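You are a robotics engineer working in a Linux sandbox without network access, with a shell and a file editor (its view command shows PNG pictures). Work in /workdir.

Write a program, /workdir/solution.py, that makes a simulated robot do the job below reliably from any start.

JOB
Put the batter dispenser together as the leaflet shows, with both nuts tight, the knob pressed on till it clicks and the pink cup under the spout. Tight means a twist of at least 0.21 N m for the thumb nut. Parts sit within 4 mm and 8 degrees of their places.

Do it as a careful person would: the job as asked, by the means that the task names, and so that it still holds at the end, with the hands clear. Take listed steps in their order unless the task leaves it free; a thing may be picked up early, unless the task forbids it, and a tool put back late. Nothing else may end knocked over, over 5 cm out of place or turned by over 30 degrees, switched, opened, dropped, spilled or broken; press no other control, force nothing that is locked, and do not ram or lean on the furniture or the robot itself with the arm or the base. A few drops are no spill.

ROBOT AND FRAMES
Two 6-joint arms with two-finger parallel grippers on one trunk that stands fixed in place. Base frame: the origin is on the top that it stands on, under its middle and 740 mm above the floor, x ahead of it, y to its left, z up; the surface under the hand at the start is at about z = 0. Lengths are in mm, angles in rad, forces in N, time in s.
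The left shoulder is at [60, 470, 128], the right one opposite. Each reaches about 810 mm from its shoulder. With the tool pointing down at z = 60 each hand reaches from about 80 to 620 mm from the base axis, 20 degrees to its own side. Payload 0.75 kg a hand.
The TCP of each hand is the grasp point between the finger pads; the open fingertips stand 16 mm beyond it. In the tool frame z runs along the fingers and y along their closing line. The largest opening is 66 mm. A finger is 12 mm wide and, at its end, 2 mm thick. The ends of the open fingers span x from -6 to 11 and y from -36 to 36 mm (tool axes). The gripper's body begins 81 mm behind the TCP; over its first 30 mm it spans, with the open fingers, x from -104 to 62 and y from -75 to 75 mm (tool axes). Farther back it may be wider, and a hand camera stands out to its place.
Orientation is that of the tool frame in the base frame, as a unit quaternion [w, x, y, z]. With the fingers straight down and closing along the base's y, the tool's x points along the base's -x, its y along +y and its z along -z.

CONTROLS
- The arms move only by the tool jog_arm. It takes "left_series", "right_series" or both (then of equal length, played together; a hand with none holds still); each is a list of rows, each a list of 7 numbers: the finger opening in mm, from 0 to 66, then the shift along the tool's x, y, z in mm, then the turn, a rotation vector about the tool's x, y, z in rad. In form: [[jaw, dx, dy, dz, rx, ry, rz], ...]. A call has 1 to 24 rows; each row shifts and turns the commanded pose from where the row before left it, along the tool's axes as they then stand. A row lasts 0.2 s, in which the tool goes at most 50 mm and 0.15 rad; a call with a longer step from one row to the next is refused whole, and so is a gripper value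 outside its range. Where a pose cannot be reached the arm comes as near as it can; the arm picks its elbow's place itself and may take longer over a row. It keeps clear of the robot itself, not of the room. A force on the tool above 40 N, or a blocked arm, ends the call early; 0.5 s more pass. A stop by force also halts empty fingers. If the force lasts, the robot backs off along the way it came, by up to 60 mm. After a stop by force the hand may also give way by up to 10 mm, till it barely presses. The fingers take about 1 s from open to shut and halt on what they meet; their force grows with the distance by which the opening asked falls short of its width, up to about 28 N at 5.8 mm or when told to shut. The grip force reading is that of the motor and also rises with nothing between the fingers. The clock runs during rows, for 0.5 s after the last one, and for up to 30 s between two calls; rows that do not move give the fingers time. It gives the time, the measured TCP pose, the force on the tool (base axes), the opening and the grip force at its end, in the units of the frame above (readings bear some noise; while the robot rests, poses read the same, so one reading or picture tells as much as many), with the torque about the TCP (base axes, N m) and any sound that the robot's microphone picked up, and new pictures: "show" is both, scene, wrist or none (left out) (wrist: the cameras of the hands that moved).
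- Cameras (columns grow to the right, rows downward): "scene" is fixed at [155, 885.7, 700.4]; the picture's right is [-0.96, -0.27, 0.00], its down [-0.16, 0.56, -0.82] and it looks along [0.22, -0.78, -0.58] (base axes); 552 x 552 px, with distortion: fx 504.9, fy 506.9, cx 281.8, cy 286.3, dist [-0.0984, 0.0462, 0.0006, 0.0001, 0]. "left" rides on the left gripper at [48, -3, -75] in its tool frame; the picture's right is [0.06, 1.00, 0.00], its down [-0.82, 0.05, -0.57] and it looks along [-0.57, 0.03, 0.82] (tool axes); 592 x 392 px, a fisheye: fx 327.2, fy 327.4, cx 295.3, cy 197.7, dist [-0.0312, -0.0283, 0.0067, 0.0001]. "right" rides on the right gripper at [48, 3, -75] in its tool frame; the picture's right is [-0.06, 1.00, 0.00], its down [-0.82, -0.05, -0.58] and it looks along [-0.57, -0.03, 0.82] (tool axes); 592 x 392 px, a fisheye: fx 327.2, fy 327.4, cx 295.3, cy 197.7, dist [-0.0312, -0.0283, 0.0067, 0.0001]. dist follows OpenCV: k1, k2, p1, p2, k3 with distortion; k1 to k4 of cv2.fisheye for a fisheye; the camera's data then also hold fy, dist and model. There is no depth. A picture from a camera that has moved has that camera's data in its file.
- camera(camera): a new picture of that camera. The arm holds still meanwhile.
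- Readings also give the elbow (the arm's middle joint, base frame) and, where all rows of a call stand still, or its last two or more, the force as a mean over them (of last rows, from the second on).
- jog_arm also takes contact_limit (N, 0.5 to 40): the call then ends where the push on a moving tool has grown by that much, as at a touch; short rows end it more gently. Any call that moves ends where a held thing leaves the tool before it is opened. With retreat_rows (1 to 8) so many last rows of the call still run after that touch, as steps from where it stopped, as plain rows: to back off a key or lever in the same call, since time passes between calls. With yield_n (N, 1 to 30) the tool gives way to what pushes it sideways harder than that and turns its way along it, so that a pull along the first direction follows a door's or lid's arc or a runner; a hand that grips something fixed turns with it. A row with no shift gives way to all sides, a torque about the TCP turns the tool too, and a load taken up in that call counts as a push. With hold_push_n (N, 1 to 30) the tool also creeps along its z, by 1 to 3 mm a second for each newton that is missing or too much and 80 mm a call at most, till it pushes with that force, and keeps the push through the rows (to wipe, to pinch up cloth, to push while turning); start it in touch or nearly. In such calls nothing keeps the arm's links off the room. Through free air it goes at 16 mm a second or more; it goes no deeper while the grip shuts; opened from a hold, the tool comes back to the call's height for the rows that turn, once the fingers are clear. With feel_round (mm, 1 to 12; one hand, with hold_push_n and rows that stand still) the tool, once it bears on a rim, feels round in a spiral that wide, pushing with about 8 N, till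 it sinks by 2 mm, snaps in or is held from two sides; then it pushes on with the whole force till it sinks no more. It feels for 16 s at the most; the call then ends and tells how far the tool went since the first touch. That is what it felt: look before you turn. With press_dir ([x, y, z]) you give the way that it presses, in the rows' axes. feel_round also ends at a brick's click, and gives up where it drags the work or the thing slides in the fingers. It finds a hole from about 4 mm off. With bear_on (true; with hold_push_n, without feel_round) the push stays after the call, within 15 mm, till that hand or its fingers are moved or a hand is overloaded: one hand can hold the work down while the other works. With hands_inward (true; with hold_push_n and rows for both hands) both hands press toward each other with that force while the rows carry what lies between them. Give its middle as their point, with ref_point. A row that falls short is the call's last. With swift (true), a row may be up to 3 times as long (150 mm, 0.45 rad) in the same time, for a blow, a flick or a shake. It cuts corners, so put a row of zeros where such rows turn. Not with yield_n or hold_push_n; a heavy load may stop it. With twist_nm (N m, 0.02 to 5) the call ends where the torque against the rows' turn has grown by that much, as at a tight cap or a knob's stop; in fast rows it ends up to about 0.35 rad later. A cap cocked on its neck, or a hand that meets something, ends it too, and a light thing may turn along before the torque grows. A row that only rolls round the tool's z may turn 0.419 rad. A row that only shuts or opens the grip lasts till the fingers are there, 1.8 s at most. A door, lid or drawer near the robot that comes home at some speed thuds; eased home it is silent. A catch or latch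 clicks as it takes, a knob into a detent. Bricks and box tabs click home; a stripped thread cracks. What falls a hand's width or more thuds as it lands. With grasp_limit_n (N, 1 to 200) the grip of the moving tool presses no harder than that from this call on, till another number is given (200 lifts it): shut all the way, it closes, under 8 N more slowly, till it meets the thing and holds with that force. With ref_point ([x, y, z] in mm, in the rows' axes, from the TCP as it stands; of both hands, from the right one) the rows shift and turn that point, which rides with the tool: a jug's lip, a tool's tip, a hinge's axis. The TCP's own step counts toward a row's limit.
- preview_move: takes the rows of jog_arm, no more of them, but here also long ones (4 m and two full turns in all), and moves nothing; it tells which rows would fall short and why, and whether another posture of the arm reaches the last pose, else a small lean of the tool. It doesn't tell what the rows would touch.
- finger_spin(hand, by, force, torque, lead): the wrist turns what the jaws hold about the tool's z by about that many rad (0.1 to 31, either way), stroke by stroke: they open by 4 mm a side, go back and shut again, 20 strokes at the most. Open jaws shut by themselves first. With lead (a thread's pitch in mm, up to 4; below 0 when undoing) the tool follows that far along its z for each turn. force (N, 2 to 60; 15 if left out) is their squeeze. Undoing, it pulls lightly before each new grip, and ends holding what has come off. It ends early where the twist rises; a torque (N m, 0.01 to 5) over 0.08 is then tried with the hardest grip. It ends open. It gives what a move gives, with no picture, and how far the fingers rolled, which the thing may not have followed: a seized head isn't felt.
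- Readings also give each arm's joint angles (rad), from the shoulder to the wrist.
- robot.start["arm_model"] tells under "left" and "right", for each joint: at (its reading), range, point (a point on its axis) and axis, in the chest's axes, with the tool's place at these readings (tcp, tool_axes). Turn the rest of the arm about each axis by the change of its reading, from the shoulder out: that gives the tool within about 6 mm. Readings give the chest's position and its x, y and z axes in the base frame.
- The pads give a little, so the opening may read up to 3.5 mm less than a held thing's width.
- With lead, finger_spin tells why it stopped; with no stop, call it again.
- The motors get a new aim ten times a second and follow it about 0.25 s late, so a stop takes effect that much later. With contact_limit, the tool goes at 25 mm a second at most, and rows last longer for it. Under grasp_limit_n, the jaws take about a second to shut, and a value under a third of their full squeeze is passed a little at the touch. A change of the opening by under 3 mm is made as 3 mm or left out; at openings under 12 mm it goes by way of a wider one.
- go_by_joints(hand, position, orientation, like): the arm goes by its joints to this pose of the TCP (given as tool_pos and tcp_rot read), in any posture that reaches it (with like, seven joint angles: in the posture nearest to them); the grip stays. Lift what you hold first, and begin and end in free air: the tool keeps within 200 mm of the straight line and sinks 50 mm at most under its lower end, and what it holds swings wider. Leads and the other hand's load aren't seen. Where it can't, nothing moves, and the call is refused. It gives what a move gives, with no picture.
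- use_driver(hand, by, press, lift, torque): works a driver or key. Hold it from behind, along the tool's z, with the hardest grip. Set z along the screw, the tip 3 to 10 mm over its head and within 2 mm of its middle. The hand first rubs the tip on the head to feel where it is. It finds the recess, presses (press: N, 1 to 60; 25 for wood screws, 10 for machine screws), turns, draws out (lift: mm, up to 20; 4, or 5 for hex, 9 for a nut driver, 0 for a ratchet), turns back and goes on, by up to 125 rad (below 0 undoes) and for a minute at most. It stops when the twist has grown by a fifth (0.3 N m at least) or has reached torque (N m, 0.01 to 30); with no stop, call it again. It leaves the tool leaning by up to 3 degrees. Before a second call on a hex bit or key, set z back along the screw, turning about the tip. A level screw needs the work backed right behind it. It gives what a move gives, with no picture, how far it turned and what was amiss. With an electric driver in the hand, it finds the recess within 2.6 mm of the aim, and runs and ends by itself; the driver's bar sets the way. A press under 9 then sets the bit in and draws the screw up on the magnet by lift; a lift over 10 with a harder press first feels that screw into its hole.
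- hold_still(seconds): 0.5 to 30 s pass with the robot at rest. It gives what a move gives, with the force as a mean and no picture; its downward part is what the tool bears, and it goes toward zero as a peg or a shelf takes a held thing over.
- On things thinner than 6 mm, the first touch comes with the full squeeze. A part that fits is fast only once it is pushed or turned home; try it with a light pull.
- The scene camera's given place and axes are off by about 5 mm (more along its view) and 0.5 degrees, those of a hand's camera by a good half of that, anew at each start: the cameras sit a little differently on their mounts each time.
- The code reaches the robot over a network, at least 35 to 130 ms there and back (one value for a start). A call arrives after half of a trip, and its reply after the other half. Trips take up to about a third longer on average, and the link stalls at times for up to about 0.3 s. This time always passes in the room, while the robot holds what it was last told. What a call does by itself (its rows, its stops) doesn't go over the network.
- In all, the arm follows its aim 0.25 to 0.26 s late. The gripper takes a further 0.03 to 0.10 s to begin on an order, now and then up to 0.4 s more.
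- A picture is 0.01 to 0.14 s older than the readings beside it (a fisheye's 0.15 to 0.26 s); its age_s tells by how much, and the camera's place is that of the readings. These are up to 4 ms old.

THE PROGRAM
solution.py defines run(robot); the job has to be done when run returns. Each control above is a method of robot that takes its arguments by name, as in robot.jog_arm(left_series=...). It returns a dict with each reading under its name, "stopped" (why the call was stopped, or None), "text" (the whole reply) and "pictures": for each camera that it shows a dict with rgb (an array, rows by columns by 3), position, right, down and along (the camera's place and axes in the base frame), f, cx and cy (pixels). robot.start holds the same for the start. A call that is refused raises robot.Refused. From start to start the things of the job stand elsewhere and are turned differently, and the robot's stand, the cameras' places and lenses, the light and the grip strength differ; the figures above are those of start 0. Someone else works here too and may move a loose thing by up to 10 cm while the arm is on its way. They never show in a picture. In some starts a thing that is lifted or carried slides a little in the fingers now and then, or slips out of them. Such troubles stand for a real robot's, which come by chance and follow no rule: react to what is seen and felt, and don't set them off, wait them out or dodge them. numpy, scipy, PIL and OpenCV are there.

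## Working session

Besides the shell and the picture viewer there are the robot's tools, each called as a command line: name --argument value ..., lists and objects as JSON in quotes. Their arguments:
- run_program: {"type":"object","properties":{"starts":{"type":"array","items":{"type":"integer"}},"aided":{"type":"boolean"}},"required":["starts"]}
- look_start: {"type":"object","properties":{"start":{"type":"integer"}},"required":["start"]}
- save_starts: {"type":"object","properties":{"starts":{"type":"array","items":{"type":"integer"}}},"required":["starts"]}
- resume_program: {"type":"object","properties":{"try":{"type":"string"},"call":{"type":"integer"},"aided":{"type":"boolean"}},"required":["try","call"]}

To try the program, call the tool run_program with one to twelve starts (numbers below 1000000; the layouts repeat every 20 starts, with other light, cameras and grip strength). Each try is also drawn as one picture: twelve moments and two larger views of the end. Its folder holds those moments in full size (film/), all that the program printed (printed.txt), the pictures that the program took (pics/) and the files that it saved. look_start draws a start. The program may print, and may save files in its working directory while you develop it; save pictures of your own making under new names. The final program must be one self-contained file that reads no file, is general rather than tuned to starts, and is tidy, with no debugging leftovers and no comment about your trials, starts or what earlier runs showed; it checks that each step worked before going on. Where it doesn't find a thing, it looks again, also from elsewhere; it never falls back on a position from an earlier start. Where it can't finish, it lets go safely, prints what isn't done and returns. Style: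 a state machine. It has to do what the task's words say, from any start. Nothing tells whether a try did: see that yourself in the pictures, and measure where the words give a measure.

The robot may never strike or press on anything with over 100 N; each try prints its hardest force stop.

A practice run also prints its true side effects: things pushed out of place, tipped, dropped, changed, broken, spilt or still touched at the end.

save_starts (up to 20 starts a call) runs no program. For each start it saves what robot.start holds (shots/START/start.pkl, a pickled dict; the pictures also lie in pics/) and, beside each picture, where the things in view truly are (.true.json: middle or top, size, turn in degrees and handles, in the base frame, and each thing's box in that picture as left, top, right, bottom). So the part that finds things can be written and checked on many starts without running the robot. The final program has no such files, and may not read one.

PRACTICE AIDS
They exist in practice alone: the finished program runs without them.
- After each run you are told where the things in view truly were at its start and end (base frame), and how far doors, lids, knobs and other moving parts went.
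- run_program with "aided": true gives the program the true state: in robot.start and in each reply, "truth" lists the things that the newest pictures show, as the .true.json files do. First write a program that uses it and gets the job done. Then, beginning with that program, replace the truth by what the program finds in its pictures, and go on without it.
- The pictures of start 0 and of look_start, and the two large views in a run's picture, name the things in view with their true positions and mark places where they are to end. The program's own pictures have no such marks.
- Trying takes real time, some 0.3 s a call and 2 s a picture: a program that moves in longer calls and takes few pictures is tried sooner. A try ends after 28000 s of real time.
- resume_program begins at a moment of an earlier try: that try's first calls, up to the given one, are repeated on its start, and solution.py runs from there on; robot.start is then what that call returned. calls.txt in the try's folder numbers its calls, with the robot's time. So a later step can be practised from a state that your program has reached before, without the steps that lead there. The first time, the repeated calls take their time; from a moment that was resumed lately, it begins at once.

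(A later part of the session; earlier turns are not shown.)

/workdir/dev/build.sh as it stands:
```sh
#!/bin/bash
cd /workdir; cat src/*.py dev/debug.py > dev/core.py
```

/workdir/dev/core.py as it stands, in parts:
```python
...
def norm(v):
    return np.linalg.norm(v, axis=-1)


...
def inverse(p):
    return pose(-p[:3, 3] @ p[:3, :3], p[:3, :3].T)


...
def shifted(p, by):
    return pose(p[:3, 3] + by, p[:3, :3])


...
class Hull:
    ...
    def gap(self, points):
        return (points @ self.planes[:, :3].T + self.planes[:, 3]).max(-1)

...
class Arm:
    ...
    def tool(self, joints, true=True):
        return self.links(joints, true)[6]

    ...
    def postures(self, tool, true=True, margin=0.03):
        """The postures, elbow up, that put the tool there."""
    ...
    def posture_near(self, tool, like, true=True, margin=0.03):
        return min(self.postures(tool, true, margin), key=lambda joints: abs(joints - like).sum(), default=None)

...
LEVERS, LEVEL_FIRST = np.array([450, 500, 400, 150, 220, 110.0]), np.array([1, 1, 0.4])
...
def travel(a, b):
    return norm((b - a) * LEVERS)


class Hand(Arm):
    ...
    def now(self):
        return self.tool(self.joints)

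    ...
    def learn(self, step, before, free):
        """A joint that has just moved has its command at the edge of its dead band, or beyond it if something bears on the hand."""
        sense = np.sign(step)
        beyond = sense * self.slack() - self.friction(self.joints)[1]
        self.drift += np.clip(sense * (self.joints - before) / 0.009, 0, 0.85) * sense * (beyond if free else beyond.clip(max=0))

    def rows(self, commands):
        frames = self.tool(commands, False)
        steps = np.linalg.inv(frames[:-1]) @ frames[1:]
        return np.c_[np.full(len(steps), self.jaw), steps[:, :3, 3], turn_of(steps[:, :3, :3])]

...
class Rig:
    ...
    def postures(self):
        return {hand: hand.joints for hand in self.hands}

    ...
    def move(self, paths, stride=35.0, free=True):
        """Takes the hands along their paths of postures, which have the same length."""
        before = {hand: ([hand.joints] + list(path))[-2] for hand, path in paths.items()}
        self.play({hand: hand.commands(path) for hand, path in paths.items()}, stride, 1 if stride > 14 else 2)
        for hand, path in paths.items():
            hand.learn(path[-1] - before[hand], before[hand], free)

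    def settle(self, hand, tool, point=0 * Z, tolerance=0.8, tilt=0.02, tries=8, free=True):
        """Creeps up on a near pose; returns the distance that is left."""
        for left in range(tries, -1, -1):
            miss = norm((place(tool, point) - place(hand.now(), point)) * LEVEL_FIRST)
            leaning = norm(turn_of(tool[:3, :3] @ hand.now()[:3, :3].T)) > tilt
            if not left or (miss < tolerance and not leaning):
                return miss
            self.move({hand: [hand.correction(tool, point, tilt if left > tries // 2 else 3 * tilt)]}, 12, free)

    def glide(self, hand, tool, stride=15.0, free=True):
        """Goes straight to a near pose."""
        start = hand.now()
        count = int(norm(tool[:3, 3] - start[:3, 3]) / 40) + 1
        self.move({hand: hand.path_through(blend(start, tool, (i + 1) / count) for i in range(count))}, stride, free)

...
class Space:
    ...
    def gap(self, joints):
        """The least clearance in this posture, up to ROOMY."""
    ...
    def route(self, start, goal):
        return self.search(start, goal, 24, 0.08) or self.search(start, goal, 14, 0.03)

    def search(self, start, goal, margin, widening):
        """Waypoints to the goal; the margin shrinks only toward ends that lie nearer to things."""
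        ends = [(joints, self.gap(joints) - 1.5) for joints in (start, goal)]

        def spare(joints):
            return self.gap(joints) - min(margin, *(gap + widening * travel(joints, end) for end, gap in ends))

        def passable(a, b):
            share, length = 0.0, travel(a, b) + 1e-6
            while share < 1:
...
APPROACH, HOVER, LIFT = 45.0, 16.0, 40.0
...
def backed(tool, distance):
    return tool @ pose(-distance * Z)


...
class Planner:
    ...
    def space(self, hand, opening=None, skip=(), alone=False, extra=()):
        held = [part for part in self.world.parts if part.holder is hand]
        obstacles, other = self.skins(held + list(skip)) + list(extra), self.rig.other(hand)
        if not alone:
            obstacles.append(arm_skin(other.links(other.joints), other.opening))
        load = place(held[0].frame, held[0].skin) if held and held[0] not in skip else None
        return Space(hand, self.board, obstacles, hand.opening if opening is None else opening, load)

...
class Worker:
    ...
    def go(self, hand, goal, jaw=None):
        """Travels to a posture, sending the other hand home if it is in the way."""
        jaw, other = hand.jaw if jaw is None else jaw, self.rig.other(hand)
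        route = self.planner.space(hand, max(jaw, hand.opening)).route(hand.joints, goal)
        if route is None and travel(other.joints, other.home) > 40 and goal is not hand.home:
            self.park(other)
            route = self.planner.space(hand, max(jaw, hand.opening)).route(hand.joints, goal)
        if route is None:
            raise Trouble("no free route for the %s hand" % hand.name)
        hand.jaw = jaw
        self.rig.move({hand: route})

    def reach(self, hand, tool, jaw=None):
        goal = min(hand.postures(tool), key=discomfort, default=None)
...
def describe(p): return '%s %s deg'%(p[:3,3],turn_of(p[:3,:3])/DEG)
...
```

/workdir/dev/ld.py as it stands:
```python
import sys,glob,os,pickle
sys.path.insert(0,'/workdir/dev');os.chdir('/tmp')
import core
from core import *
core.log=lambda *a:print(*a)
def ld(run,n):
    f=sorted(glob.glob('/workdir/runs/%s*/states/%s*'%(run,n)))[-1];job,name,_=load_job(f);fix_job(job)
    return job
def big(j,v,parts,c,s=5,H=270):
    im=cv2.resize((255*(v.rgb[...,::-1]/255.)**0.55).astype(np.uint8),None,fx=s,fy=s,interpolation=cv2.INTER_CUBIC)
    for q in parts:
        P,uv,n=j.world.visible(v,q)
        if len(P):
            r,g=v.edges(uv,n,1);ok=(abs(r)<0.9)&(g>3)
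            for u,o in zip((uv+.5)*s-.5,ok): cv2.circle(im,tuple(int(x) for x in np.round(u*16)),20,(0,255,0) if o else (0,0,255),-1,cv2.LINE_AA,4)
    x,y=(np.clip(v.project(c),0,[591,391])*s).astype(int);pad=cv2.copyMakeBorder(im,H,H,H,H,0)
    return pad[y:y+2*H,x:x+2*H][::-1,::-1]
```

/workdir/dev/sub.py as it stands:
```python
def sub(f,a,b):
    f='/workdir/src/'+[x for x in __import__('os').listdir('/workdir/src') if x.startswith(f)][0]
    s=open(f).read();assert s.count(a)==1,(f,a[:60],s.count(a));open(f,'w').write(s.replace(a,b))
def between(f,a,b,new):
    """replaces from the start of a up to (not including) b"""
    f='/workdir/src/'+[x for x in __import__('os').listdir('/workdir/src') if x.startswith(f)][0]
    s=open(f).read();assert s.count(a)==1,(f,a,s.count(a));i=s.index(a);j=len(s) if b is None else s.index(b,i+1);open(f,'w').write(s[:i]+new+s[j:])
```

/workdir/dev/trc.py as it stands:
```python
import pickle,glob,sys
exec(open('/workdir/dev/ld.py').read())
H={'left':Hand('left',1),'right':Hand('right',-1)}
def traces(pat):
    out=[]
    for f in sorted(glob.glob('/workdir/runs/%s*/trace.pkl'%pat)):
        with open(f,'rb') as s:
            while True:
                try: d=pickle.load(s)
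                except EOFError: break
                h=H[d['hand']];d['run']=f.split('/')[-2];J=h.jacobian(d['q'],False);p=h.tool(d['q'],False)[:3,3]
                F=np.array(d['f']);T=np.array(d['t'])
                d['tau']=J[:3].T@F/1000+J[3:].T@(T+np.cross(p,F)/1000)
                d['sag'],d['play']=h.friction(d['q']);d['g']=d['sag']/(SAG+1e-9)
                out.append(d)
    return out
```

```bash
cd /workdir; python3 - <<'E'
exec(open('/workdir/dev/trc.py').read())
np.set_printoptions(precision=1)
for d in traces('036_start122'):
    if 456<=d['n']<=476 and d['hand']=='left':
        h=H['left'];real=d['q']+d['sag']+np.sign(d['q']-d['q0'])*d['play']
        print(d['n'],describe(inverse(h.tool(d['c'],False))@h.tool(real,False)),'| measured',describe(inverse(h.tool(d['c'],False))@h.tool(d['q'],False)),(d['c']-d['q'])*1000)
E
grep -h "out of reach, appro" runs/03[1-6]*/log.txt | cut -c1-220 | sort -k12 | head -30; grep -c "out of reach, appro" runs/03[1-6]*/log.txt | grep -v ":0"
```

```text
456 [ -4.7   4.7 -10.9] [-1.3 -0.4 -0.2] deg | measured [-0.7  4.1 -9.2] [-1.   0.  -0.6] deg [  7.3   9.6   9.3   5.   -2.6 -14.9]
457 [ -5.9   4.6 -10. ] [-1.4 -0.7 -0.2] deg | measured [-1.9  4.1 -8.3] [-1.1 -0.2 -0.6] deg [  6.   11.1   4.2  -0.3   3.9 -12.9]
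458 [ -9.4   6.5 -17.3] [-1.8 -0.5  0.6] deg | measured [ 8.9 -0.2 10.6] [ 1.   0.3 -1.3] deg [  3.1 -30.9  15.4   0.8  -6.2 -11.9]
459 [-4.7  4.2 -9.8] [-1.2 -0.3 -0.5] deg | measured [-1.9  3.6 -8.2] [-0.9 -0.1 -0.5] deg [  5.6   8.2   9.9   1.3  -3.1 -12.9]
460 [ -7.3   4.7 -11.8] [-1.1 -0.7 -0.5] deg | measured [-1.3  3.2 -7.6] [-0.7 -0.1 -0.7] deg [  6.    6.6  10.5   1.   -5.6 -16.8]
461 [-22.7  11.5 -37.9] [-4.3 -1.8  1.1] deg | measured [ -5.2   7.  -11.9] [-1.7 -0.8 -0.5] deg [  7.5   9.9  18.9  -7.1   2.7 -14.9]
462 [-27.6  11.7 -39.5] [-4.7 -2.4  1.6] deg | measured [-10.2   7.6 -13.5] [-2.1 -1.3  0.1] deg [  3.9  14.9  19.6 -14.2   8.2 -10. ]
463 [-30.1  11.2 -41.9] [-4.7 -2.6  1.8] deg | measured [-13.    8.5 -15.9] [-2.4 -1.6  0.2] deg [  3.7  17.4  24.4 -18.3   7.9  -9.9]
464 [-18.3   9.5 -20.7] [-2.7 -1.9  0.5] deg | measured [-13.4   8.1 -16.5] [-2.3 -1.6  0.2] deg [  3.6  17.1  27.3 -18.2   2.9 -12.9]
465 [ -4.3   1.7 -11.4] [-4.3 -2.5  1. ] deg | measured [12.  -2.3 13.2] [-1.7 -1.6 -0.5] deg [  10.8   34.  -134.5  -40.9  109.6   63.1]
466 [ -6.1  -0.9 -23.8] [-5.4 -2.5  0.6] deg | measured [ 4.6 -4.2  5.4] [-2.4 -1.9 -0.3] deg [  11.5   78.2 -177.9  -33.5  134.2   45.9]
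470 [22.2  9.6 14.8] [ 2.8 -3.4 -1.6] deg | measured [18.4  8.6 20.1] [ 3.  -2.3 -1.2] deg [  94.7  102.2 -161.5  -69.3  101.    56.2]
471 [23.9  8.7 15.4] [ 2.4 -2.9 -1.8] deg | measured [26.5  8.4 18.3] [ 2.6 -2.1 -1.7] deg [  77.4  124.6 -179.8  -58.3   96.5   33.5]
473 [  9.7 -14.7  21.2] [-2.2 -4.  -1.4] deg | measured [  8.9 -11.1  24.3] [-1.5 -3.5 -1.8] deg [  67.1  101.5 -146.5  -43.9   97.6   21.1]
475 [13.2  3.8  7.5] [ 2.  -3.3 -1.5] deg | measured [14.6  5.  10.9] [ 1.6 -2.6 -1.3] deg [ -22.4   95.4 -151.5    9.7  106.9  -45.6]
 464  696   <jog_arm> None left hand out of reach, approached as far as the arm can: row 1 (row 1: the arm can't take that pose from this posture; short by 0.0 mm and 0.052 rad)
runs/036_start122/log.txt:1
```

```bash
cd /workdir; cat > /tmp/r.py <<'E'
exec(open('/workdir/dev/ld.py').read())
import time
np.set_printoptions(precision=2)
j=ld('036_start122','0469_pick');k=ld('036_start122','0471_recover')
h=k.rig.right;part=k.part;tool=backed(part.frame@k.plan.hold,APPROACH)
goal=min(h.postures(tool),key=discomfort);sp=k.planner.space(h,66)
print(h.joints,goal,sp.gap(h.joints),sp.gap(goal),tool[:3,3],h.now()[:3,3],k.stand.frame[:3,3])
print([round(sp.gap(h.joints+(goal-h.joints)*s)) for s in np.linspace(0,1,11)])
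t=time.time();print(sp.route(h.joints,h.home),time.time()-t)
t=time.time();print(sp.route(h.home,goal),time.time()-t)
print([round(sp.gap(h.posture_near(shifted(tool,r*Z),goal))) if h.posture_near(shifted(tool,r*Z),goal) is not None else None for r in range(0,300,20)])
sp=k.planner.space(h,55)
print([round(sp.gap(h.posture_near(shifted(tool,r*Z),goal))) if h.posture_near(shifted(tool,r*Z),goal) is not None else None for r in range(0,300,20)])
E
OMP_NUM_THREADS=1 python3 /tmp/r.py
```

```text
[ 0.75  0.06  2.19  0.47  0.34 -0.65] [0.88 0.87 0.7  0.03 1.58 0.88] 28.837442802090525 11.959478997528528 [417.27 -27.73  76.5 ] [ 344.94 -159.63   70.05] [285.79  33.66  12.12]
[29, 19, 11, 6, 0, 0, 1, 2, 2, 6, 12]
[array([ 0.37, -0.44,  1.67, -0.  ,  1.72,  0.  ])] 0.029270410537719727
[array([0.79, 0.51, 0.82, 0.24, 1.72, 0.79]), array([0.88, 0.87, 0.7 , 0.03, 1.58, 0.88])] 1.9403882026672363
[12, 12, 12, 13, None, None, None, None, None, None, None, None, None, None, None]
[12, 12, 12, 13, None, None, None, None, None, None, None, None, None, None, None]
```

```bash
cd /workdir; python3 - <<'E'
exec(open('/workdir/dev/sub.py').read())
sub('75','''        return self.search(start, goal, 24, 0.08) or self.search(start, goal, 14, 0.03)
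''','''        """Waypoints to the goal, if need be by way of the home posture; or None."""
        route, home = self.search(start, goal, 24, 0.08) or self.search(start, goal, 14, 0.03), self.hand.home
        if route is None and min(travel(start, home), travel(goal, home)) > 40 and self.gap(home) > 14:
            legs = self.route(start, home), self.route(home, goal)
            route = legs[0] + legs[1] if all(legs) else None
        return route
''')
sub('75','''        """Waypoints to the goal; the margin shrinks only toward ends that lie nearer to things."""''','''        """Waypoints that keep the margin, which shrinks only toward ends that lie nearer to things; or None."""''')
sub('86','''        self.rig.move({hand: route})
''','''        self.rig.move({hand: route})
        hand.recall_command()
''')
sub('70','''    def rows(self, commands):''','''    def recall_command(self):
        """A large drift after a free move is no friction: the robot's command is not where it was taken to be."""
        if norm(self.drift * LEVERS) > 25:
            self.command, self.drift = self.command - self.drift, np.zeros(6)

    def rows(self, commands):''')
E
sed -n 203,245p runs/036_start128/log.txt | cut -c1-200; echo; sed -n 318,350p runs/036_start128/log.txt | cut -c1-200;  echo; sed -n 472,500p runs/036_start129/log.txt | cut -c1-200
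```

```text
 227  430    follow yoke 5 0.91 529 [91.]
 231  434    grip opening 13.3
 233  437    follow yoke 5 0.95 415 [95.]
 233  437    in hand [-0.2 52.9 13.4] [  0.  179.5   0.7] deg
 233  437 STATE approach the yoke on the posts
 237  445    follow yoke 5 0.93 852 [93. 92. 96. 83.]
 237  445    in hand [-0.  53.  13.4] [  0.1 179.4   0.9] deg
 242  450    lined up miss 0.41 [ 0.2 -0.3  0.6] [-0.2 -0.3  0.1] deg
 244  452    follow yoke 5 0.92 857 [91. 92. 96. 87.]
 244  452    in hand [ 0.1 53.  13.2] [  0.2 179.1   0.6] deg
 252  459    lined up miss 0.47 [ 0.2  0.3 -0.9] [0.  0.3 0.3] deg
 252  459 STATE insert the yoke on the posts
 252  459      lower h 22.1 push 1.8 off [ 0. -0.] [ 1.9 -3.1  2. ]
 253  460      lower h 20.3 push 2.6 off [-0.2  0.3] [-1.1  2.4 -0.4]
 254  461      lower h 19.9 push 4.7 off [-0.4  0.3] [-0.5  1.8  2.3]
 256  463    follow yoke 5 0.88 852 [92. 85. 96. 90.]
 256  463    in hand [ 0.2 53.1 13.1] [  0.6 178.8   0.5] deg
 256  463    seating [ 1.1 19.7  0.4]
 256  463 TROUBLE the yoke does not go on
 256  463 STATE recover the yoke on the posts
 260  468       yoke bonus 0.00 support 0.19 1048 [320.8 -11.8 219.3] tilt 59
 260  468       yoke bonus 0.00 support 0.18 1012 [320.8 -13.5 216.8] tilt 47
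 260  468       yoke bonus 0.00 support 0.22 947 [321.2 -15.9 217.7] tilt 35
 260  468       yoke bonus 0.00 support 0.24 777 [322.2 -14.5 225.7] tilt 23
 260  469       yoke bonus 0.00 support 0.29 891 [321.5 -16.4 215.8] tilt 10
 260  469       yoke bonus 0.00 support 0.89 856 [320.4 -15.8 219.6] tilt 0
 260  469       yoke bonus 0.00 support 0.25 833 [319.  -14.7 219.2] tilt 8
 260  469       yoke bonus 0.00 support 0.20 760 [317.9 -15.2 218.1] tilt 25
 260  469       yoke bonus 0.00 support 0.18 742 [320.9 -15.1 219.5] tilt 36
 260  470       yoke bonus 0.00 support 0.17 748 [321.  -16.  216.8] tilt 49
 260  470       yoke bonus 0.00 support 0.20 529 [320.8 -18.8 214.6] tilt 60
 260  470       yoke bonus 0.00 support 0.27 727 [318.2 -14.6 236.1] tilt 21
 260  471       yoke bonus 0.00 support 0.32 845 [320.4 -16.6 220.6] tilt 4
 260  471       yoke bonus 0.00 support 0.26 850 [317.7 -14.9 215.1] tilt 13
 260  471       yoke bonus 0.00 support 0.28 878 [316.9 -17.3 202.8] tilt 22
 260  471 STATE approach the yoke on the posts
 264  476    follow yoke 5 0.92 822 [92. 93. 96. 85.]
 264  476    in hand [ 0.2 53.  12.8] [  0.6 178.5   0.5] deg
 265  477    lined up miss 0.45 [-0.4  0.1 -0.2] [-0.5  0.6  0.2] deg
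 267  479    follow yoke 5 0.92 823 [90. 94. 96. 85.]
 267  479    in hand [ 0.2 53.1 12.9] [  0.5 178.4   0.4] deg
 270  482    lined up miss 0.40 [-0.2  0.2 -0.7] [-0.1 -0.2 -0. ] deg
 270  482 STATE insert the yoke on the posts

 368  598 STATE stroke the first nut tight
 369  603    stroke 5.3 twist 0.06 height 2.0 [-3.1  4.4 -3.7]
 369  603 STATE regrip the first nut tight
 374  608    follow stand 5 0.91 292 [90. 95. 90. 97. 60. 59.]
 374  608    nut [0.1 0.1 2. ] [-0. -0.  0.] deg hand [ 0.6 -0.6 -2.9] [ 0.7  0.7 -0. ] deg stand [321.5 -11.8  12.1]
 381  613 STATE stroke the first nut tight
 382  618    stroke 5.1 twist 0.05 height 1.0 [ 3.3 -2.6 -0.1]
 383  620    stroke 0.3 twist 0.01 height 0.9 [1.9 0.  0.4]
 383  620 STATE regrip the first nut tight
 388  624    follow stand 5 0.41 333 [39. 45. 58. 75. 41. 22.]
 388  625 TROUBLE the nut is not seen on its stud
 388  625 STATE recover the first nut tight
 390  626 STATE survey the first nut tight
 417  655    board [368.   26.5  -0.1] [ 0.  -0.  -0.1] deg (np.float64(0.8387096774193549), 2976)
 417  657    follow stand 5 0.85 2687 [87. 82. 89. 70. 97. 84. 91. 76. 88. 85. 99. 88. 54. 66. 68. 64.  0. 48. 66. 65. 43. 82.  0. 57. 96. 99. 95. 96.  0. 94. 87. 96. 88. 84. 91. 90. 85. 80. 84. 84. 9
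 417  661       funnel bonus 0.15 support 0.78 1647 [ 449.3 -316.5   80.7] tilt 0
 417  661       funnel bonus 0.09 support 0.52 1643 [ 450.1 -315.9   79.7] tilt 1
 417  661       funnel bonus 0.04 support 0.33 1595 [ 476.2 -333.6   81.4] tilt 174
 417  662       funnel bonus 0.03 support 0.28 1677 [ 421.4 -279.1   46.7] tilt 63
 417  662       funnel bonus 0.02 support 0.30 1842 [ 425.5 -352.5   44.2] tilt 59
 422  676       nut bonus 0.00 support 0.09 227 [173.6 432.5   9.1] tilt 1
 422  677       nut bonus 0.00 support 0.40 244 [166.  445.7  17.8] tilt 104
 422  677       nut bonus 0.00 support 0.18 231 [169.6 448.4  12.8] tilt 14
 422  677       nut bonus 0.00 support 0.12 289 [162.1 441.3   6.2] tilt 159
 422  677       nut bonus 0.00 support 0.23 229 [163.3 444.6   1.8] tilt 30
 422  677       nut bonus 0.00 support 0.21 223 [164.7 442.7   8.5] tilt 1
 422  677       nut bonus 0.00 support 0.09 227 [173.6 432.5   9.1] tilt 1
 427  682       nut bonus 0.00 support 0.00 179 [648.3 -40.5   8.3] tilt 1
 427  682       nut bonus 0.00 support 0.00 147 [649.7 -40.7  11.9] tilt 144
 427  682       nut bonus 0.00 support 0.00 193 [656.7 -45.5   7.1] tilt 29
 427  682       nut bonus 0.00 support 0.11 230 [663.4 -25.9  28.2] tilt 110
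 427  682       nut bonus 0.00 support 0.10 239 [664.  -36.3  28.4] tilt 120
 427  682       nut bonus 0.00 support 0.00 226 [650.6 -38.4   8.5] tilt 179

 580  835      lower h 104.7 push 10.6 off [-0.  -0.4] [-0.1 -1.5 -0.1]
 581  836      lower h 100.6 push 10.3 off [ 0.3 -0.4] [-0.1 -1.3 -0.4]
 582  836      lower h 95.8 push 9.9 off [-0.6  0.5] [-0.5 -2.3 -0.7]
 583  837      lower h 91.2 push 9.8 off [-1.   0.6] [-2.3 -2.5 -1.9]
 584  837      lower h 84.1 push 8.5 off [ 0.1 -0.2] [-2.8 -5.6 -4.6]
 585  838      lower h 80.0 push 12.9 off [ 1.8 -1.1] [4.2 6.9 4.2]
 586  839      lower h 73.4 push 6.8 off [1.3 0.7] [1.6 2.4 3.5]
 587  840      lower h 71.4 push 12.3 off [0.5 0.4] [0.3 0.2 1.5]
 588  841      lower h 67.7 push 10.7 off [-0.6  0.8] [ 0.3 -1.  -0.1]
 589  842      lower h 63.8 push 10.4 off [-0.7  0.8] [-0.6 -2.1 -1.6]
 590  842      lower h 59.0 push 9.5 off [-0.2  0.5] [-1.4 -2.4 -1.5]
 591  843      lower h 54.3 push 9.7 off [ 0.3 -0.4] [-1.9 -2.6 -1.5]
 592  844      lower h 48.9 push 8.9 off [-0.4 -0.1] [-1.5 -2.6 -1.6]
 593  846      lower h 46.7 push 11.9 off [-0.6  2.2] [3.9 6.5 2.8]
 594  847      lower h 44.4 push 9.2 off [-0.4  1. ] [3.5 5.4 3.1]
 595  848      lower h 42.6 push 10.9 off [0.5 0.3] [-0.7 -2.4 -1.3]
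 596  848      lower h 40.0 push 11.9 off [-0.6  0.3] [-3.7 -6.2 -2.8]
 597  849      lower h 39.8 push 14.2 off [-0.4  0.4] [-2.  -2.3  1.4]
 599  851    follow rod 5 0.67 324 [ 81.  51.  95.  67. 100.  89.]
 599  851    follow rod 24 0.67 319 [ 74.  59.  94.  67. 100.  89.]
 599  851    in hand [ 82.8   0.2 148.3] [  39.8 -146.8  -10.2] deg
 599  851    seating [ 0.4 39.2  1. ]
 599  851 TROUBLE the rod does not go on
 599  851 STATE recover the rod in the funnel
 605  857       rod bonus 0.00 support 0.28 369 [336.1  14.8 267.9] tilt 60
 605  857       rod bonus 0.00 support 0.32 418 [327.7   7.7 256.7] tilt 48
 605  857       rod bonus 0.00 support 0.35 456 [322.3  -1.3 244. ] tilt 36
 605  857       rod bonus 0.00 support 0.25 446 [319.7 -15.6 238.1] tilt 24
 605  857       rod bonus 0.00 support 0.49 368 [308.4 -35.6 231.6] tilt 12
```

```bash
cd /workdir; sed -n 455,472p runs/036_start129/log.txt | cut -c1-200; python3 - <<'E'
import glob,re,numpy as np
np.set_printoptions(precision=0,suppress=True,linewidth=220)
for f in sorted(glob.glob('/workdir/runs/03[346]*/log.txt')):
    cur=None;out=[]
    for l in open(f):
        m=re.search(r'STATE (\w+) (.*)',l)
        if m:
            if cur and out and ('spring' in cur or 'rod in' in cur): print(f.split('/')[-2][-8:],cur[4:9],' '.join('%d:%d'%(round(h),round(p)) for h,p in out))
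            cur=m.group(2) if m.group(1)=='insert' else None;out=[]
        m=re.search(r'lower h (\S+) push (\S+)',l)
        if m: out.append((float(m.group(1)),float(m.group(2))))
E
```

```text
 562  816    follow rod 5 0.9 189 [90.]
 566  819    grip opening 7.0
 568  821    follow rod 5 0.96 174 [96.]
 568  821    in hand [ 83.1  -0.3 148.2] [  39.7 -146.7  -10.5] deg
 568  821 STATE approach the rod in the funnel
 572  829    follow rod 5 0.68 369 [ 85.  52.   0.  65. 100.  95.]
 572  829    follow rod 24 0.69 366 [ 87.  53.   0.  62. 100.  94.]
 572  829    in hand [ 82.    0.4 148.2] [  40.  -147.3   -9.9] deg
 573  830    lined up miss 1.26 [-0.7 -0.8 -1.9] [-0.7  0.7 -1.1] deg
 573  830 STATE insert the rod in the funnel
 573  830      lower h 137.6 push 4.7 off [-0. -0.] [-4.1 -7.  -8. ]
 574  831      lower h 135.0 push 4.6 off [0.2 1. ] [-3.7 -6.1 -5.7]
 575  832      lower h 131.3 push 5.3 off [0.6 1.1] [-3.8 -6.9 -8.2]
 576  832      lower h 122.2 push 6.1 off [-0.5 -0.3] [-4.4 -6.7 -7.9]
 577  833      lower h 115.8 push 9.5 off [1.9 4.1] [4.2 7.7 5.5]
 578  834      lower h 111.7 push 9.2 off [0.1 1.4] [3.3 6.2 4.5]
 579  834      lower h 107.8 push 10.3 off [-0.2 -0. ] [-2.  -1.4 -1.6]
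 580  835      lower h 104.7 push 10.6 off [-0.  -0.4] [-0.1 -1.5 -0.1]
_start80 rod i 139:1 136:1 130:1 123:4 111:1 99:2 89:8 78:3 69:4 62:4 49:2 40:6 30:4 22:1 14:2 10:4 4:2 4:4 4:7
_start80 sprin 64:0 59:0 58:0 46:2 28:1 18:2 13:3 9:4 5:3 0:2
_start87 rod i 139:5 137:5 139:4 141:1 136:1 134:3 131:3 117:3 107:0 98:2 85:2 69:0 57:2 45:0 32:2 19:2 13:0 11:2 4:0 3:1 1:4 1:7
_start87 sprin 64:0 58:1 40:4 33:0 19:0 13:1 7:1 6:3 1:1
_start90 rod i 140:0 135:0 131:3 123:6 114:6 105:4 98:7 88:4 85:-1 70:1 60:4 55:0 39:-1 27:2 15:2 8:0 5:0 4:0 1:0
_start90 sprin 64:0 61:0 57:0 43:2 30:1 18:0 11:0 6:0 4:1 1:1 -2:1
start104 rod i 136:3 132:8 128:6 126:12
start104 rod i 139:0 135:2 131:0 117:0 105:1 91:2 79:3 66:1 56:0 43:3 31:2 18:2 12:1 8:1 6:2 5:4 3:5 2:7
start104 sprin 65:0 62:1 56:0 48:6 40:6 32:0 18:0 10:0 5:2 0:0
start108 rod i 139:0 136:0 133:1 126:1 120:10 118:10 112:10 107:11 105:12 98:9 94:10 92:13
start108 rod i 142:0 136:0 134:1 130:3 118:2 106:2 93:4 85:5 78:8 74:6 65:4 54:4 44:4 36:7 29:6 19:6 13:8 9:9 8:12
start119 rod i 141:0 136:0 132:2 128:2 118:3 107:1 98:3 85:2 70:2 58:1 46:1 34:2 21:2 10:2 7:1 3:-1 3:1 3:3 3:3 3:5 3:8
start119 sprin 65:0 62:1 57:2 43:3 35:1 23:2 11:1 5:2 5:0 1:1 -2:1
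start121 rod i 139:0 136:0 130:0 117:3 105:4 96:6 87:6 77:5 76:-2 65:0 50:0 35:0 20:-1 12:0 10:3 9:5 9:8
start121 sprin 63:0 60:1 54:3 47:6 40:7 31:4 21:5 14:6 9:7 7:7 4:5 0:4
start122 rod i 141:4 135:2 130:2 118:2 109:2 99:2 86:2 76:4 65:0 51:0 38:0 25:1 17:3 9:1 6:1 3:2 1:2
start122 sprin 64:0 61:1 59:5 58:14
start122 sprin 64:0 60:0 60:2 60:4 59:1 59:2 59:6 59:9
start122 sprin 63:-2 61:-1 58:2 57:12 56:13 56:14
start127 rod i 142:1 138:1 131:2 121:6 115:7 107:7 98:6 87:3 78:4 70:4 58:2 46:3 37:4 30:4 19:4 12:5 12:9
start127 sprin 64:0 60:0 55:2 41:3 32:2 20:2 12:2 8:3 2:0 0:2
start128 rod i 140:0 136:0 133:2 128:1 116:3 106:2 93:2 79:1 66:4 56:3 45:3 33:2 22:4 14:3 7:1 6:3 4:3 3:6 2:8 2:11
start128 sprin 65:0 62:0 60:2 54:0 41:2 32:3 21:2 14:3 8:3 2:0 0:0
start129 rod i 138:5 135:5 131:5 122:6 116:10 112:9 108:10 105:11 101:10 96:10 91:10 84:8 80:13 73:7 71:12 68:11 64:10 59:10 54:10 49:9 47:12 44:9 43:11 40:12 40:14
start129 rod i 141:2 135:2 133:4 128:2 117:6 108:4 99:6 89:4 78:5 77:2 66:3 55:3 44:4 31:3 19:3 11:5 7:4 3:3 3:5 2:8 2:10
start129 sprin 64:0 60:0 56:0 43:1 29:2 20:3 11:3 8:3 3:2 0:4
start132 rod i 142:3 138:2 134:1 130:3 121:3 109:4 98:3 90:5 78:5 70:6 61:6 53:5 52:2 41:3 28:1 16:1 10:1 8:1 4:0 1:0 1:3 1:6
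start132 sprin 65:0 64:2 61:2 58:2 46:2 34:2 20:3 10:8 4:4 3:6 -3:4
start133 rod i 140:1 135:0 132:2 128:1 112:0 98:1 85:0 72:1 59:2 49:2 36:1 22:1 16:4 12:3 7:1 4:1 1:1 1:4
start133 sprin 64:0 58:0 48:2 32:2 22:4 12:4 8:4 5:4 2:4 -3:2
start139 rod i 140:4 136:10 128:5 125:7 117:4 107:5 99:7 91:6 86:4 79:5 67:3 60:1 50:4 40:4 36:2 26:3 14:3 12:6 11:10 4:0 3:1 1:2
start139 sprin 64:1 64:2 60:1 58:2 58:14
```

```bash
cd /workdir; grep -n "free=False\|free)" src/*.py | cut -c1-170; python3 - <<'E'
exec(open('/workdir/dev/sub.py').read())
sub('70','''        """A joint that has just moved has its command at the edge of its dead band, or beyond it if something bears on the hand."""
        sense = np.sign(step)
''','''        """A joint that has just moved has its command at the edge of its dead band, or beyond it if something held the hand back."""
        sense, free = np.sign(step), free or (self.joints - before) @ (step * LEVERS ** 2) > 0.75 * norm(step * LEVERS) ** 2
''')
sub('70','''tolerance=0.8, tilt=0.02, tries=8, free=True):''','''tolerance=0.8, tilt=0.02, tries=8):''')
sub('70','''3 * tilt)]}, 12, free)''','''3 * tilt)]}, 12)''')
sub('70','''def glide(self, hand, tool, stride=15.0, free=True):''','''def glide(self, hand, tool, stride=15.0):''')
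sub('70','''for i in range(count))}, stride, free)''','''for i in range(count))}, stride)''')
E
dev/build.sh; cat src/40_arm.py src/82_stand.py; cat dev/dry.py | head -40
```

```text
src/50_view.py:118:        return {name: (255 * mask * self.free).astype(np.uint8) for name, mask in masks.items()}
src/70_hand.py:69:    def learn(self, step, before, free):
src/70_hand.py:177:            hand.learn(path[-1] - before[hand], before[hand], free)
src/70_hand.py:186:            self.move({hand: [hand.correction(tool, point, tilt if left > tries // 2 else 3 * tilt)]}, 12, free)
src/70_hand.py:192:        self.move({hand: hand.path_through(blend(start, tool, (i + 1) / count) for i in range(count))}, stride, free)
src/86_skills.py:216:            self.rig.move({hand: [hand.correction(at @ inverse(part.frame), foot, 0.05, 0.9)]}, 10, free=False)
# ----------------------------------------------------------------------------- arms

UPPER_ARM, FOREARM, TOOL, STRETCHED = np.array([59.55, 0, 300.0]), 300.0, 200.0, 604.5
JOINT_RANGE = np.array([[-3.05, 3.05], [-1.81, 1.22], [0.04, 3.10], [-3.05, 3.05], [-1.83, 2.19], [-3.05, 3.05]])


class Arm:
    """Kinematics of one arm, with the corrections learnt for its joints, base and camera."""

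    SPREAD = np.r_[[0.012, 0.012, 0.015, 0.03, 0.025, 0.025], [3.0] * 3, [0.008] * 3, [3.0] * 3, [0.006] * 3]
    UNREST = np.repeat([3e-4, 3e-4, 0.02, 5e-5, 0.07, 1e-4], 3)

    def __init__(self, side):
        self.side = side
        self.nominal_base = self.base = pose((60, 470 * side, 128.1))
        along, right = unit([-0.5748, 0.0351 * side, 0.8175]), unit([0.0604 * side, 0.9982, 0])
        down = unit(np.cross(along, right))
        self.nominal_mount = self.mount = pose((47.9, -2.8 * side, -75.3), np.c_[np.cross(down, along), down, along])
        self.offsets = np.zeros(6)

    def absorb(self, step):
        self.offsets = self.offsets + step[:6]
        self.base, self.mount = nudged(self.base, step[6:12]), nudged(self.mount, step[12:])

    def links(self, joints, true=True):
        """Frames at the six joints and at the TCP, for one posture or a stack of them."""
        joints = np.asarray(joints, float) + (self.offsets if true else 0)
        frame, frames = self.base if true else self.nominal_base, []
        steps = (0 * Z, 0 * Z, UPPER_ARM, FOREARM * Z, 0 * Z, 0 * Z)
        for i, step in enumerate(steps):
            roll = i in (0, 3, 5)
            angle = joints[..., i] * (-self.side if roll else 1)
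            a, b = (0, 1) if roll else (2, 0)
            link = np.tile(pose(step), angle.shape + (1, 1))
            link[..., a, a] = link[..., b, b] = np.cos(angle)
            link[..., b, a], link[..., a, b] = np.sin(angle), -np.sin(angle)
            frame = frame @ link
            frames.append(frame)
        return frames + [frame @ pose(TOOL * Z)]

    def tool(self, joints, true=True):
        return self.links(joints, true)[6]

    def jacobian(self, joints, true=True):
        """Motion of the tool about the origin for each joint."""
        frames = self.links(joints, true)
        axes = [-self.side * frames[i][:3, 2] if i in (0, 3, 5) else frames[i][:3, 1] for i in range(6)]
        return np.array([np.r_[np.cross(frame[:3, 3], axis), axis] for frame, axis in zip(frames, axes)]).T

    def sensitivity(self, joints, camera):
        """Motion of the tool, or of its camera, for each correction."""
        lens = twists(self.tool(joints) @ self.mount) if camera else np.zeros((6, 6))
        return np.hstack([self.jacobian(joints), twists(self.base), lens])

    def postures(self, tool, true=True, margin=0.03):
        """The postures, elbow up, that put the tool there."""
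        tool = inverse(self.base if true else self.nominal_base) @ tool
        wrist = tool[:3, 3] - TOOL * tool[:3, 2]
        upper, crank = norm(UPPER_ARM), np.arctan2(UPPER_ARM[0], UPPER_ARM[2])
        cosine = (wrist @ wrist - upper ** 2 - FOREARM ** 2) / (2 * upper * FOREARM)
        if abs(cosine) > 1:
            return []
        heading, bend = np.arctan2(wrist[1], wrist[0]), np.arccos(cosine)
        stoop = np.arctan2(norm(wrist[:2]), wrist[2]) - np.arctan2(FOREARM * np.sin(bend), upper + FOREARM * cosine)
        rest = (turn(Z * heading) @ turn(Y * (stoop + bend))).T @ tool[:3, :3]
        roll, spin = np.arctan2(rest[1, 2], rest[0, 2]), np.arctan2(rest[2, 1], -rest[2, 0])
        pitch, sense, out = np.arccos(np.clip(rest[2, 2], -1, 1)), -self.side, []
        for flip in (0, 1):
            joints = np.array([sense * heading, stoop - crank, bend + crank, sense * roll + flip * np.pi,
                               pitch * (1 - 2 * flip), sense * spin + flip * np.pi])
            joints = wrap(joints - (self.offsets if true else 0))
            if (joints > JOINT_RANGE[:, 0] + margin).all() and (joints < JOINT_RANGE[:, 1] - margin).all():
                out.append(joints)
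        return out

    def posture_near(self, tool, like, true=True, margin=0.03):
        return min(self.postures(tool, true, margin), key=lambda joints: abs(joints - like).sum(), default=None)

    def read_posture(self, angles, position, rotation, spread):
        """Merges the joint readings with a reading of the tool's pose, good to spread (mm, rad)."""
        tool = self.tool(angles, False)
        slope = self.jacobian(angles, False)
        slope[:3] -= skew(tool[:3, 3]) @ slope[3:]
        weight = 1 / np.repeat(spread, 3)
        miss = np.r_[position - tool[:3, 3], turn_of(rotation @ tool[:3, :3].T)] * weight
        slope = slope * weight[:, None]
        return angles + np.linalg.solve(slope.T @ slope + np.eye(6) / 0.0005 ** 2, slope.T @ miss)


# -------------------------------------------------------------------------- the stand
# A nut is spun with the fingers straight down, and both hands have to reach the middle. A stand that is
# too far off for that, or not level, is taken to a better site by its posts.
# The functions here take one pose of the stand or a stack of them.

NUT_REACH, MIDDLE_REACH, TAKE_UP, CARRIED = 505.0, np.array([600.0, 575.0]), 12.0, 7.0
FEET = np.array([(x, y, 0) for x in (-100, 100) for y in (-50, 50)])
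SMALL = ("cup", "nut", "knob", "spring", "lid")
LATTICE, LATTICE_STEP = np.array(list(itertools.product(range(-24, 13), range(-14, 15), range(-13, 14)))), np.array([15, 15, 10 * DEG])


def place_each(frames, points):
    return np.asarray(points, float) @ frames[..., :3, :3].swapaxes(-1, -2) + frames[..., None, :3, 3]


def levelled(frame):
    return pose(np.r_[frame[:2, 3], BOARD_TOP], swing(frame[:3, 2], Z) @ frame[:3, :3])


def reaches(rig, frames):
    """How far the two posts and the middle lie from each shoulder."""
    spots = place_each(frames, [POST_SPAN * X, -POST_SPAN * X, 0 * X])
    return np.array([norm((spots - hand.shoulder())[..., :2]).T for hand in rig.hands])


def out_of_reach(rig, frames):
    """By how much the work on the stand lies too far from the shoulders."""
    far = reaches(rig, frames)
    return np.maximum(far[:, :2].min(0).max(0) - NUT_REACH, (far[:, 2].T - MIDDLE_REACH).max(-1))


def insets(board, frames):
    """How far each foot is from the board's edge, below zero beside the board."""
    return (BOARD_HALF - abs(local(board.frame, place_each(frames, FEET))[..., :2])).min(-1)


def plate_gaps(frames, part):
    """How far the plate lies from what stands up of a part, seen from above."""
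    cloud = place(part.frame, part.skin)
    cloud = cloud[(cloud[:, 2] < 120) & (cloud[:, 2] > (BOARD_TOP + 4 if part.name == "board" else -20))]
    cloud = np.unique((cloud / 6).round() * [6, 6, 0], axis=0)
    return np.hstack([norm((abs(place_each(np.linalg.inv(some), cloud)[..., :2]) - PLATE_HALF).clip(0)).min(-1)
                      for some in np.array_split(frames, 1 + len(frames) // 500)])


def slides(planner, stand, first):
    """Ways over a lattice from a pose to good sites, the left hand at the first post: (cost, poses, small parts in the way) each."""
    frames = np.tile(levelled(first), (len(LATTICE), 1, 1))
    frames[:, :3, :3] = Rotation.from_rotvec((LATTICE * LATTICE_STEP)[:, 2:] * Z).as_matrix() @ frames[0, :3, :3]
    frames[:, :2, 3] += (LATTICE * LATTICE_STEP)[:, :2]
    far, feet, here = reaches(planner.rig, frames), insets(planner.board, frames), norm(LATTICE) == 0
    far, off = np.maximum(far[0, 0], far[1, 1]), feet < 4
    keep = (far < max(far[here][0], 620) + 15) & (off <= off[here]).all(1) & (frames[:, 0, 3] > 170)
    cells, frames, far, feet, off, start = LATTICE[keep], frames[keep], far[keep], feet[keep], off[keep], here[keep].argmax()
    gaps = {part: plate_gaps(frames, part) for part in planner.world.parts if part is not stand}
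    met = {part: gap < min(gap[start] - 1, 13) for part, gap in gaps.items()}
    small = sum(hit for part, hit in met.items() if part.name in SMALL)
    blocked = np.any([hit for part, hit in met.items() if part.name not in SMALL], 0)
    room = np.min([np.where(met[part], ROOMY, gap) for part, gap in gaps.items() if part is not planner.board], 0)
    toll = (1 + 8 * small + (far - 560).clip(0) / 40 + (30 - room).clip(0) / 10) * (1 + 5 * (off & (feet > -20)).any(1))
    pairs = cKDTree(cells).query_pairs(1.8, output_type="ndarray")
    a, b = np.vstack([pairs, pairs[:, ::-1]]).T
    a, b = np.array([a, b])[:, ~blocked[b] & (off[b] <= off[a]).all(1)]
    lengths = norm((cells[a] - cells[b]) * [0.075, 0.075, 0.12]) * (toll[a] + toll[b]) / 2
    costs, before = shortest_path(csr_matrix((lengths, (a, b)), (len(cells),) * 2), indices=start, return_predecessors=True)
    reach = out_of_reach(planner.rig, frames)
    costs += small + (45 - room).clip(0) / 15 + (reach + 30).clip(0) / 30 + (18 - feet.min(1)).clip(0) / 10
    costs[off.any(1) | (reach > -5)] = np.inf
    for _ in range(20):
        chain = [costs.argmin()]
        if np.isfinite(costs[chain[0]]):
            while chain[0] != start:
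                chain.insert(0, before[chain[0]])
            yield costs[chain[-1]], frames[chain], [part for part, hit in met.items() if hit[chain].any()]
            costs[norm(cells - cells[chain[-1]]) < 2.1] = np.inf


def post_holds(planner, spaces, frames, ends):
    """A hold for each hand on its post that serves through all the poses, or None. The hand that reaches farther chooses first."""
    grip, chosen, clear = GRIPS["stand"][0], {}, []
    holds = [hold_at(grip, pitch * DEG, 1, heading * DEG) for pitch in grip.pitches for heading in range(0, 360, 15)]
    samples = frames[np.linspace(0, len(frames) - 1, 2 + len(frames) // 4).astype(int)]
    for side in np.argsort(-reaches(planner.rig, frames[0]).diagonal()):
        hand, options = planner.rig.hands[side], []
        for hold in ends[side] @ holds:
            within = norm(backed(frames @ hold, TOOL)[:, :3, 3] - hand.shoulder()).max() < STRETCHED - 5
            if within and all(space.along([frame @ hold], 20) for space, frame in zip(clear, samples)):
                options.append((hold, [backed(frames[0] @ hold, APPROACH), *(frames @ hold), backed(frames[-1] @ hold, APPROACH)]))
        found = planner.best(spaces[side], options, 10)
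        if not found:
            return None
        chosen[hand] = found[1]
        arms = [hand.links(min(hand.postures(tool), key=discomfort)) for tool in samples @ found[1]]
        clear = [Space(planner.rig.other(hand), planner.board, [arm_skin(arm, gape(grip))], gape(grip)) for arm in arms]
    return chosen


def stand_passage(planner, stand):
    """The best way for the stand, or else the first part of one, that the hands can follow: (poses, holds, parts in the way), or None."""
    spaces = [planner.space(hand, gape(stand.grip), [stand], True) for hand in planner.rig.hands]
    ways = sorted((way for spin in stand.spins() for way in slides(planner, stand, stand.frame @ spin)), key=lambda way: way[0])
    for share, (_, frames, in_way) in itertools.product((1, 0.6, 0.35, 0.2, 0.12), ways):
        frames, flip = frames[:int(share * len(frames)) + 1], inverse(frames[0]) @ levelled(stand.frame)
        holds = len(frames) > 1 and post_holds(planner, spaces, np.array([stand.frame @ flip, *frames]), stand.spins())
        if holds:
            return frames @ flip, {hand: flip @ hold for hand, hold in holds.items()}, in_way
    return None


"""dry run of the planning: teleporting robot, perfect sight. dry.py [layouts] [seed]"""
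import sys,time
exec(open('/workdir/dev/ld.py').read())
LINES=[]
def lg(*a): LINES.append(' '.join(str(x) for x in a))
core.log=lg;core.debug_views=lambda *a:None;core.truth_line=lambda *a:None;core.print=lambda *a:lg(*a)
class V:
    def __init__(s,h): s.eye=place(h.now(),h.mount[:3,3])
J=[None];LOWERING.update(knob=(5,12),nut=(1,12))
def move(s,paths,stride=35.,free=True):
    for h,p in paths.items():
        h.joints=h.command=np.array(p[-1])
        if h.jaw>0: h.opening=h.jaw
def set_jaws(s,hands,opening,force=200):
    j=J[0]
    for h in hands:
        h.jaw=opening;h.opening=opening or (16 if len(hands)>1 else j.part.grip.width)
def roll(s,h,a): h.joints=h.command=h.joints-np.eye(6)[5]*h.side*a;h.twist=0.5 if J[0].nut_height()<0.7 else 0.03
def push(s,*a,**k): s.clicks+=1
Rig.move,Rig.set_jaws,Rig.roll,Rig.push=move,set_jaws,roll,push
Rig.picture=lambda s,h:V(h);Rig.relax=lambda s,*h:None;Hand.strain=lambda s,p:np.zeros(3)
Hand.correction=lambda s,t,p,tilt,ease=0.3:s.path_through([t])[0]
Worker.follow=lambda *a,**k:1.0;World.support=lambda *a,**k:(1.0,100);World.fit=lambda *a,**k:None
def refind(s,v,p): return True
Finder.refind=refind
_let=Worker.let_go
def let_go(s,h,o):
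    p=s.load(h);_let(s,h,o)
    if p: p.frame=shifted(p.frame,Z*(s.finder.floor(place(p.frame,p.skin))-place(p.frame,p.skin)[:,2]).max()) if s.rest is not None else p.frame
Worker.let_go=let_go
def first_states():
    out={}
    for d in sorted(glob.glob('/workdir/runs/0[2-9]*_start*')):
        fs=[f for f in sorted(glob.glob(d+'/states/*next_step.pkl')) if int(f.split('/')[-1][:4])<40]
        if fs and int(d.split('/')[-1][:3])>=25: out[int(d.split('start')[-1])%20]=fs[0]
    return out
def jiggle(j,rng):
    """someone moves one or two small parts"""
    for p in rng.choice([p for p in j.stock if p.name in ('cup','nut','knob','spring','lid')],2,replace=False):
        for _ in range(30):
```

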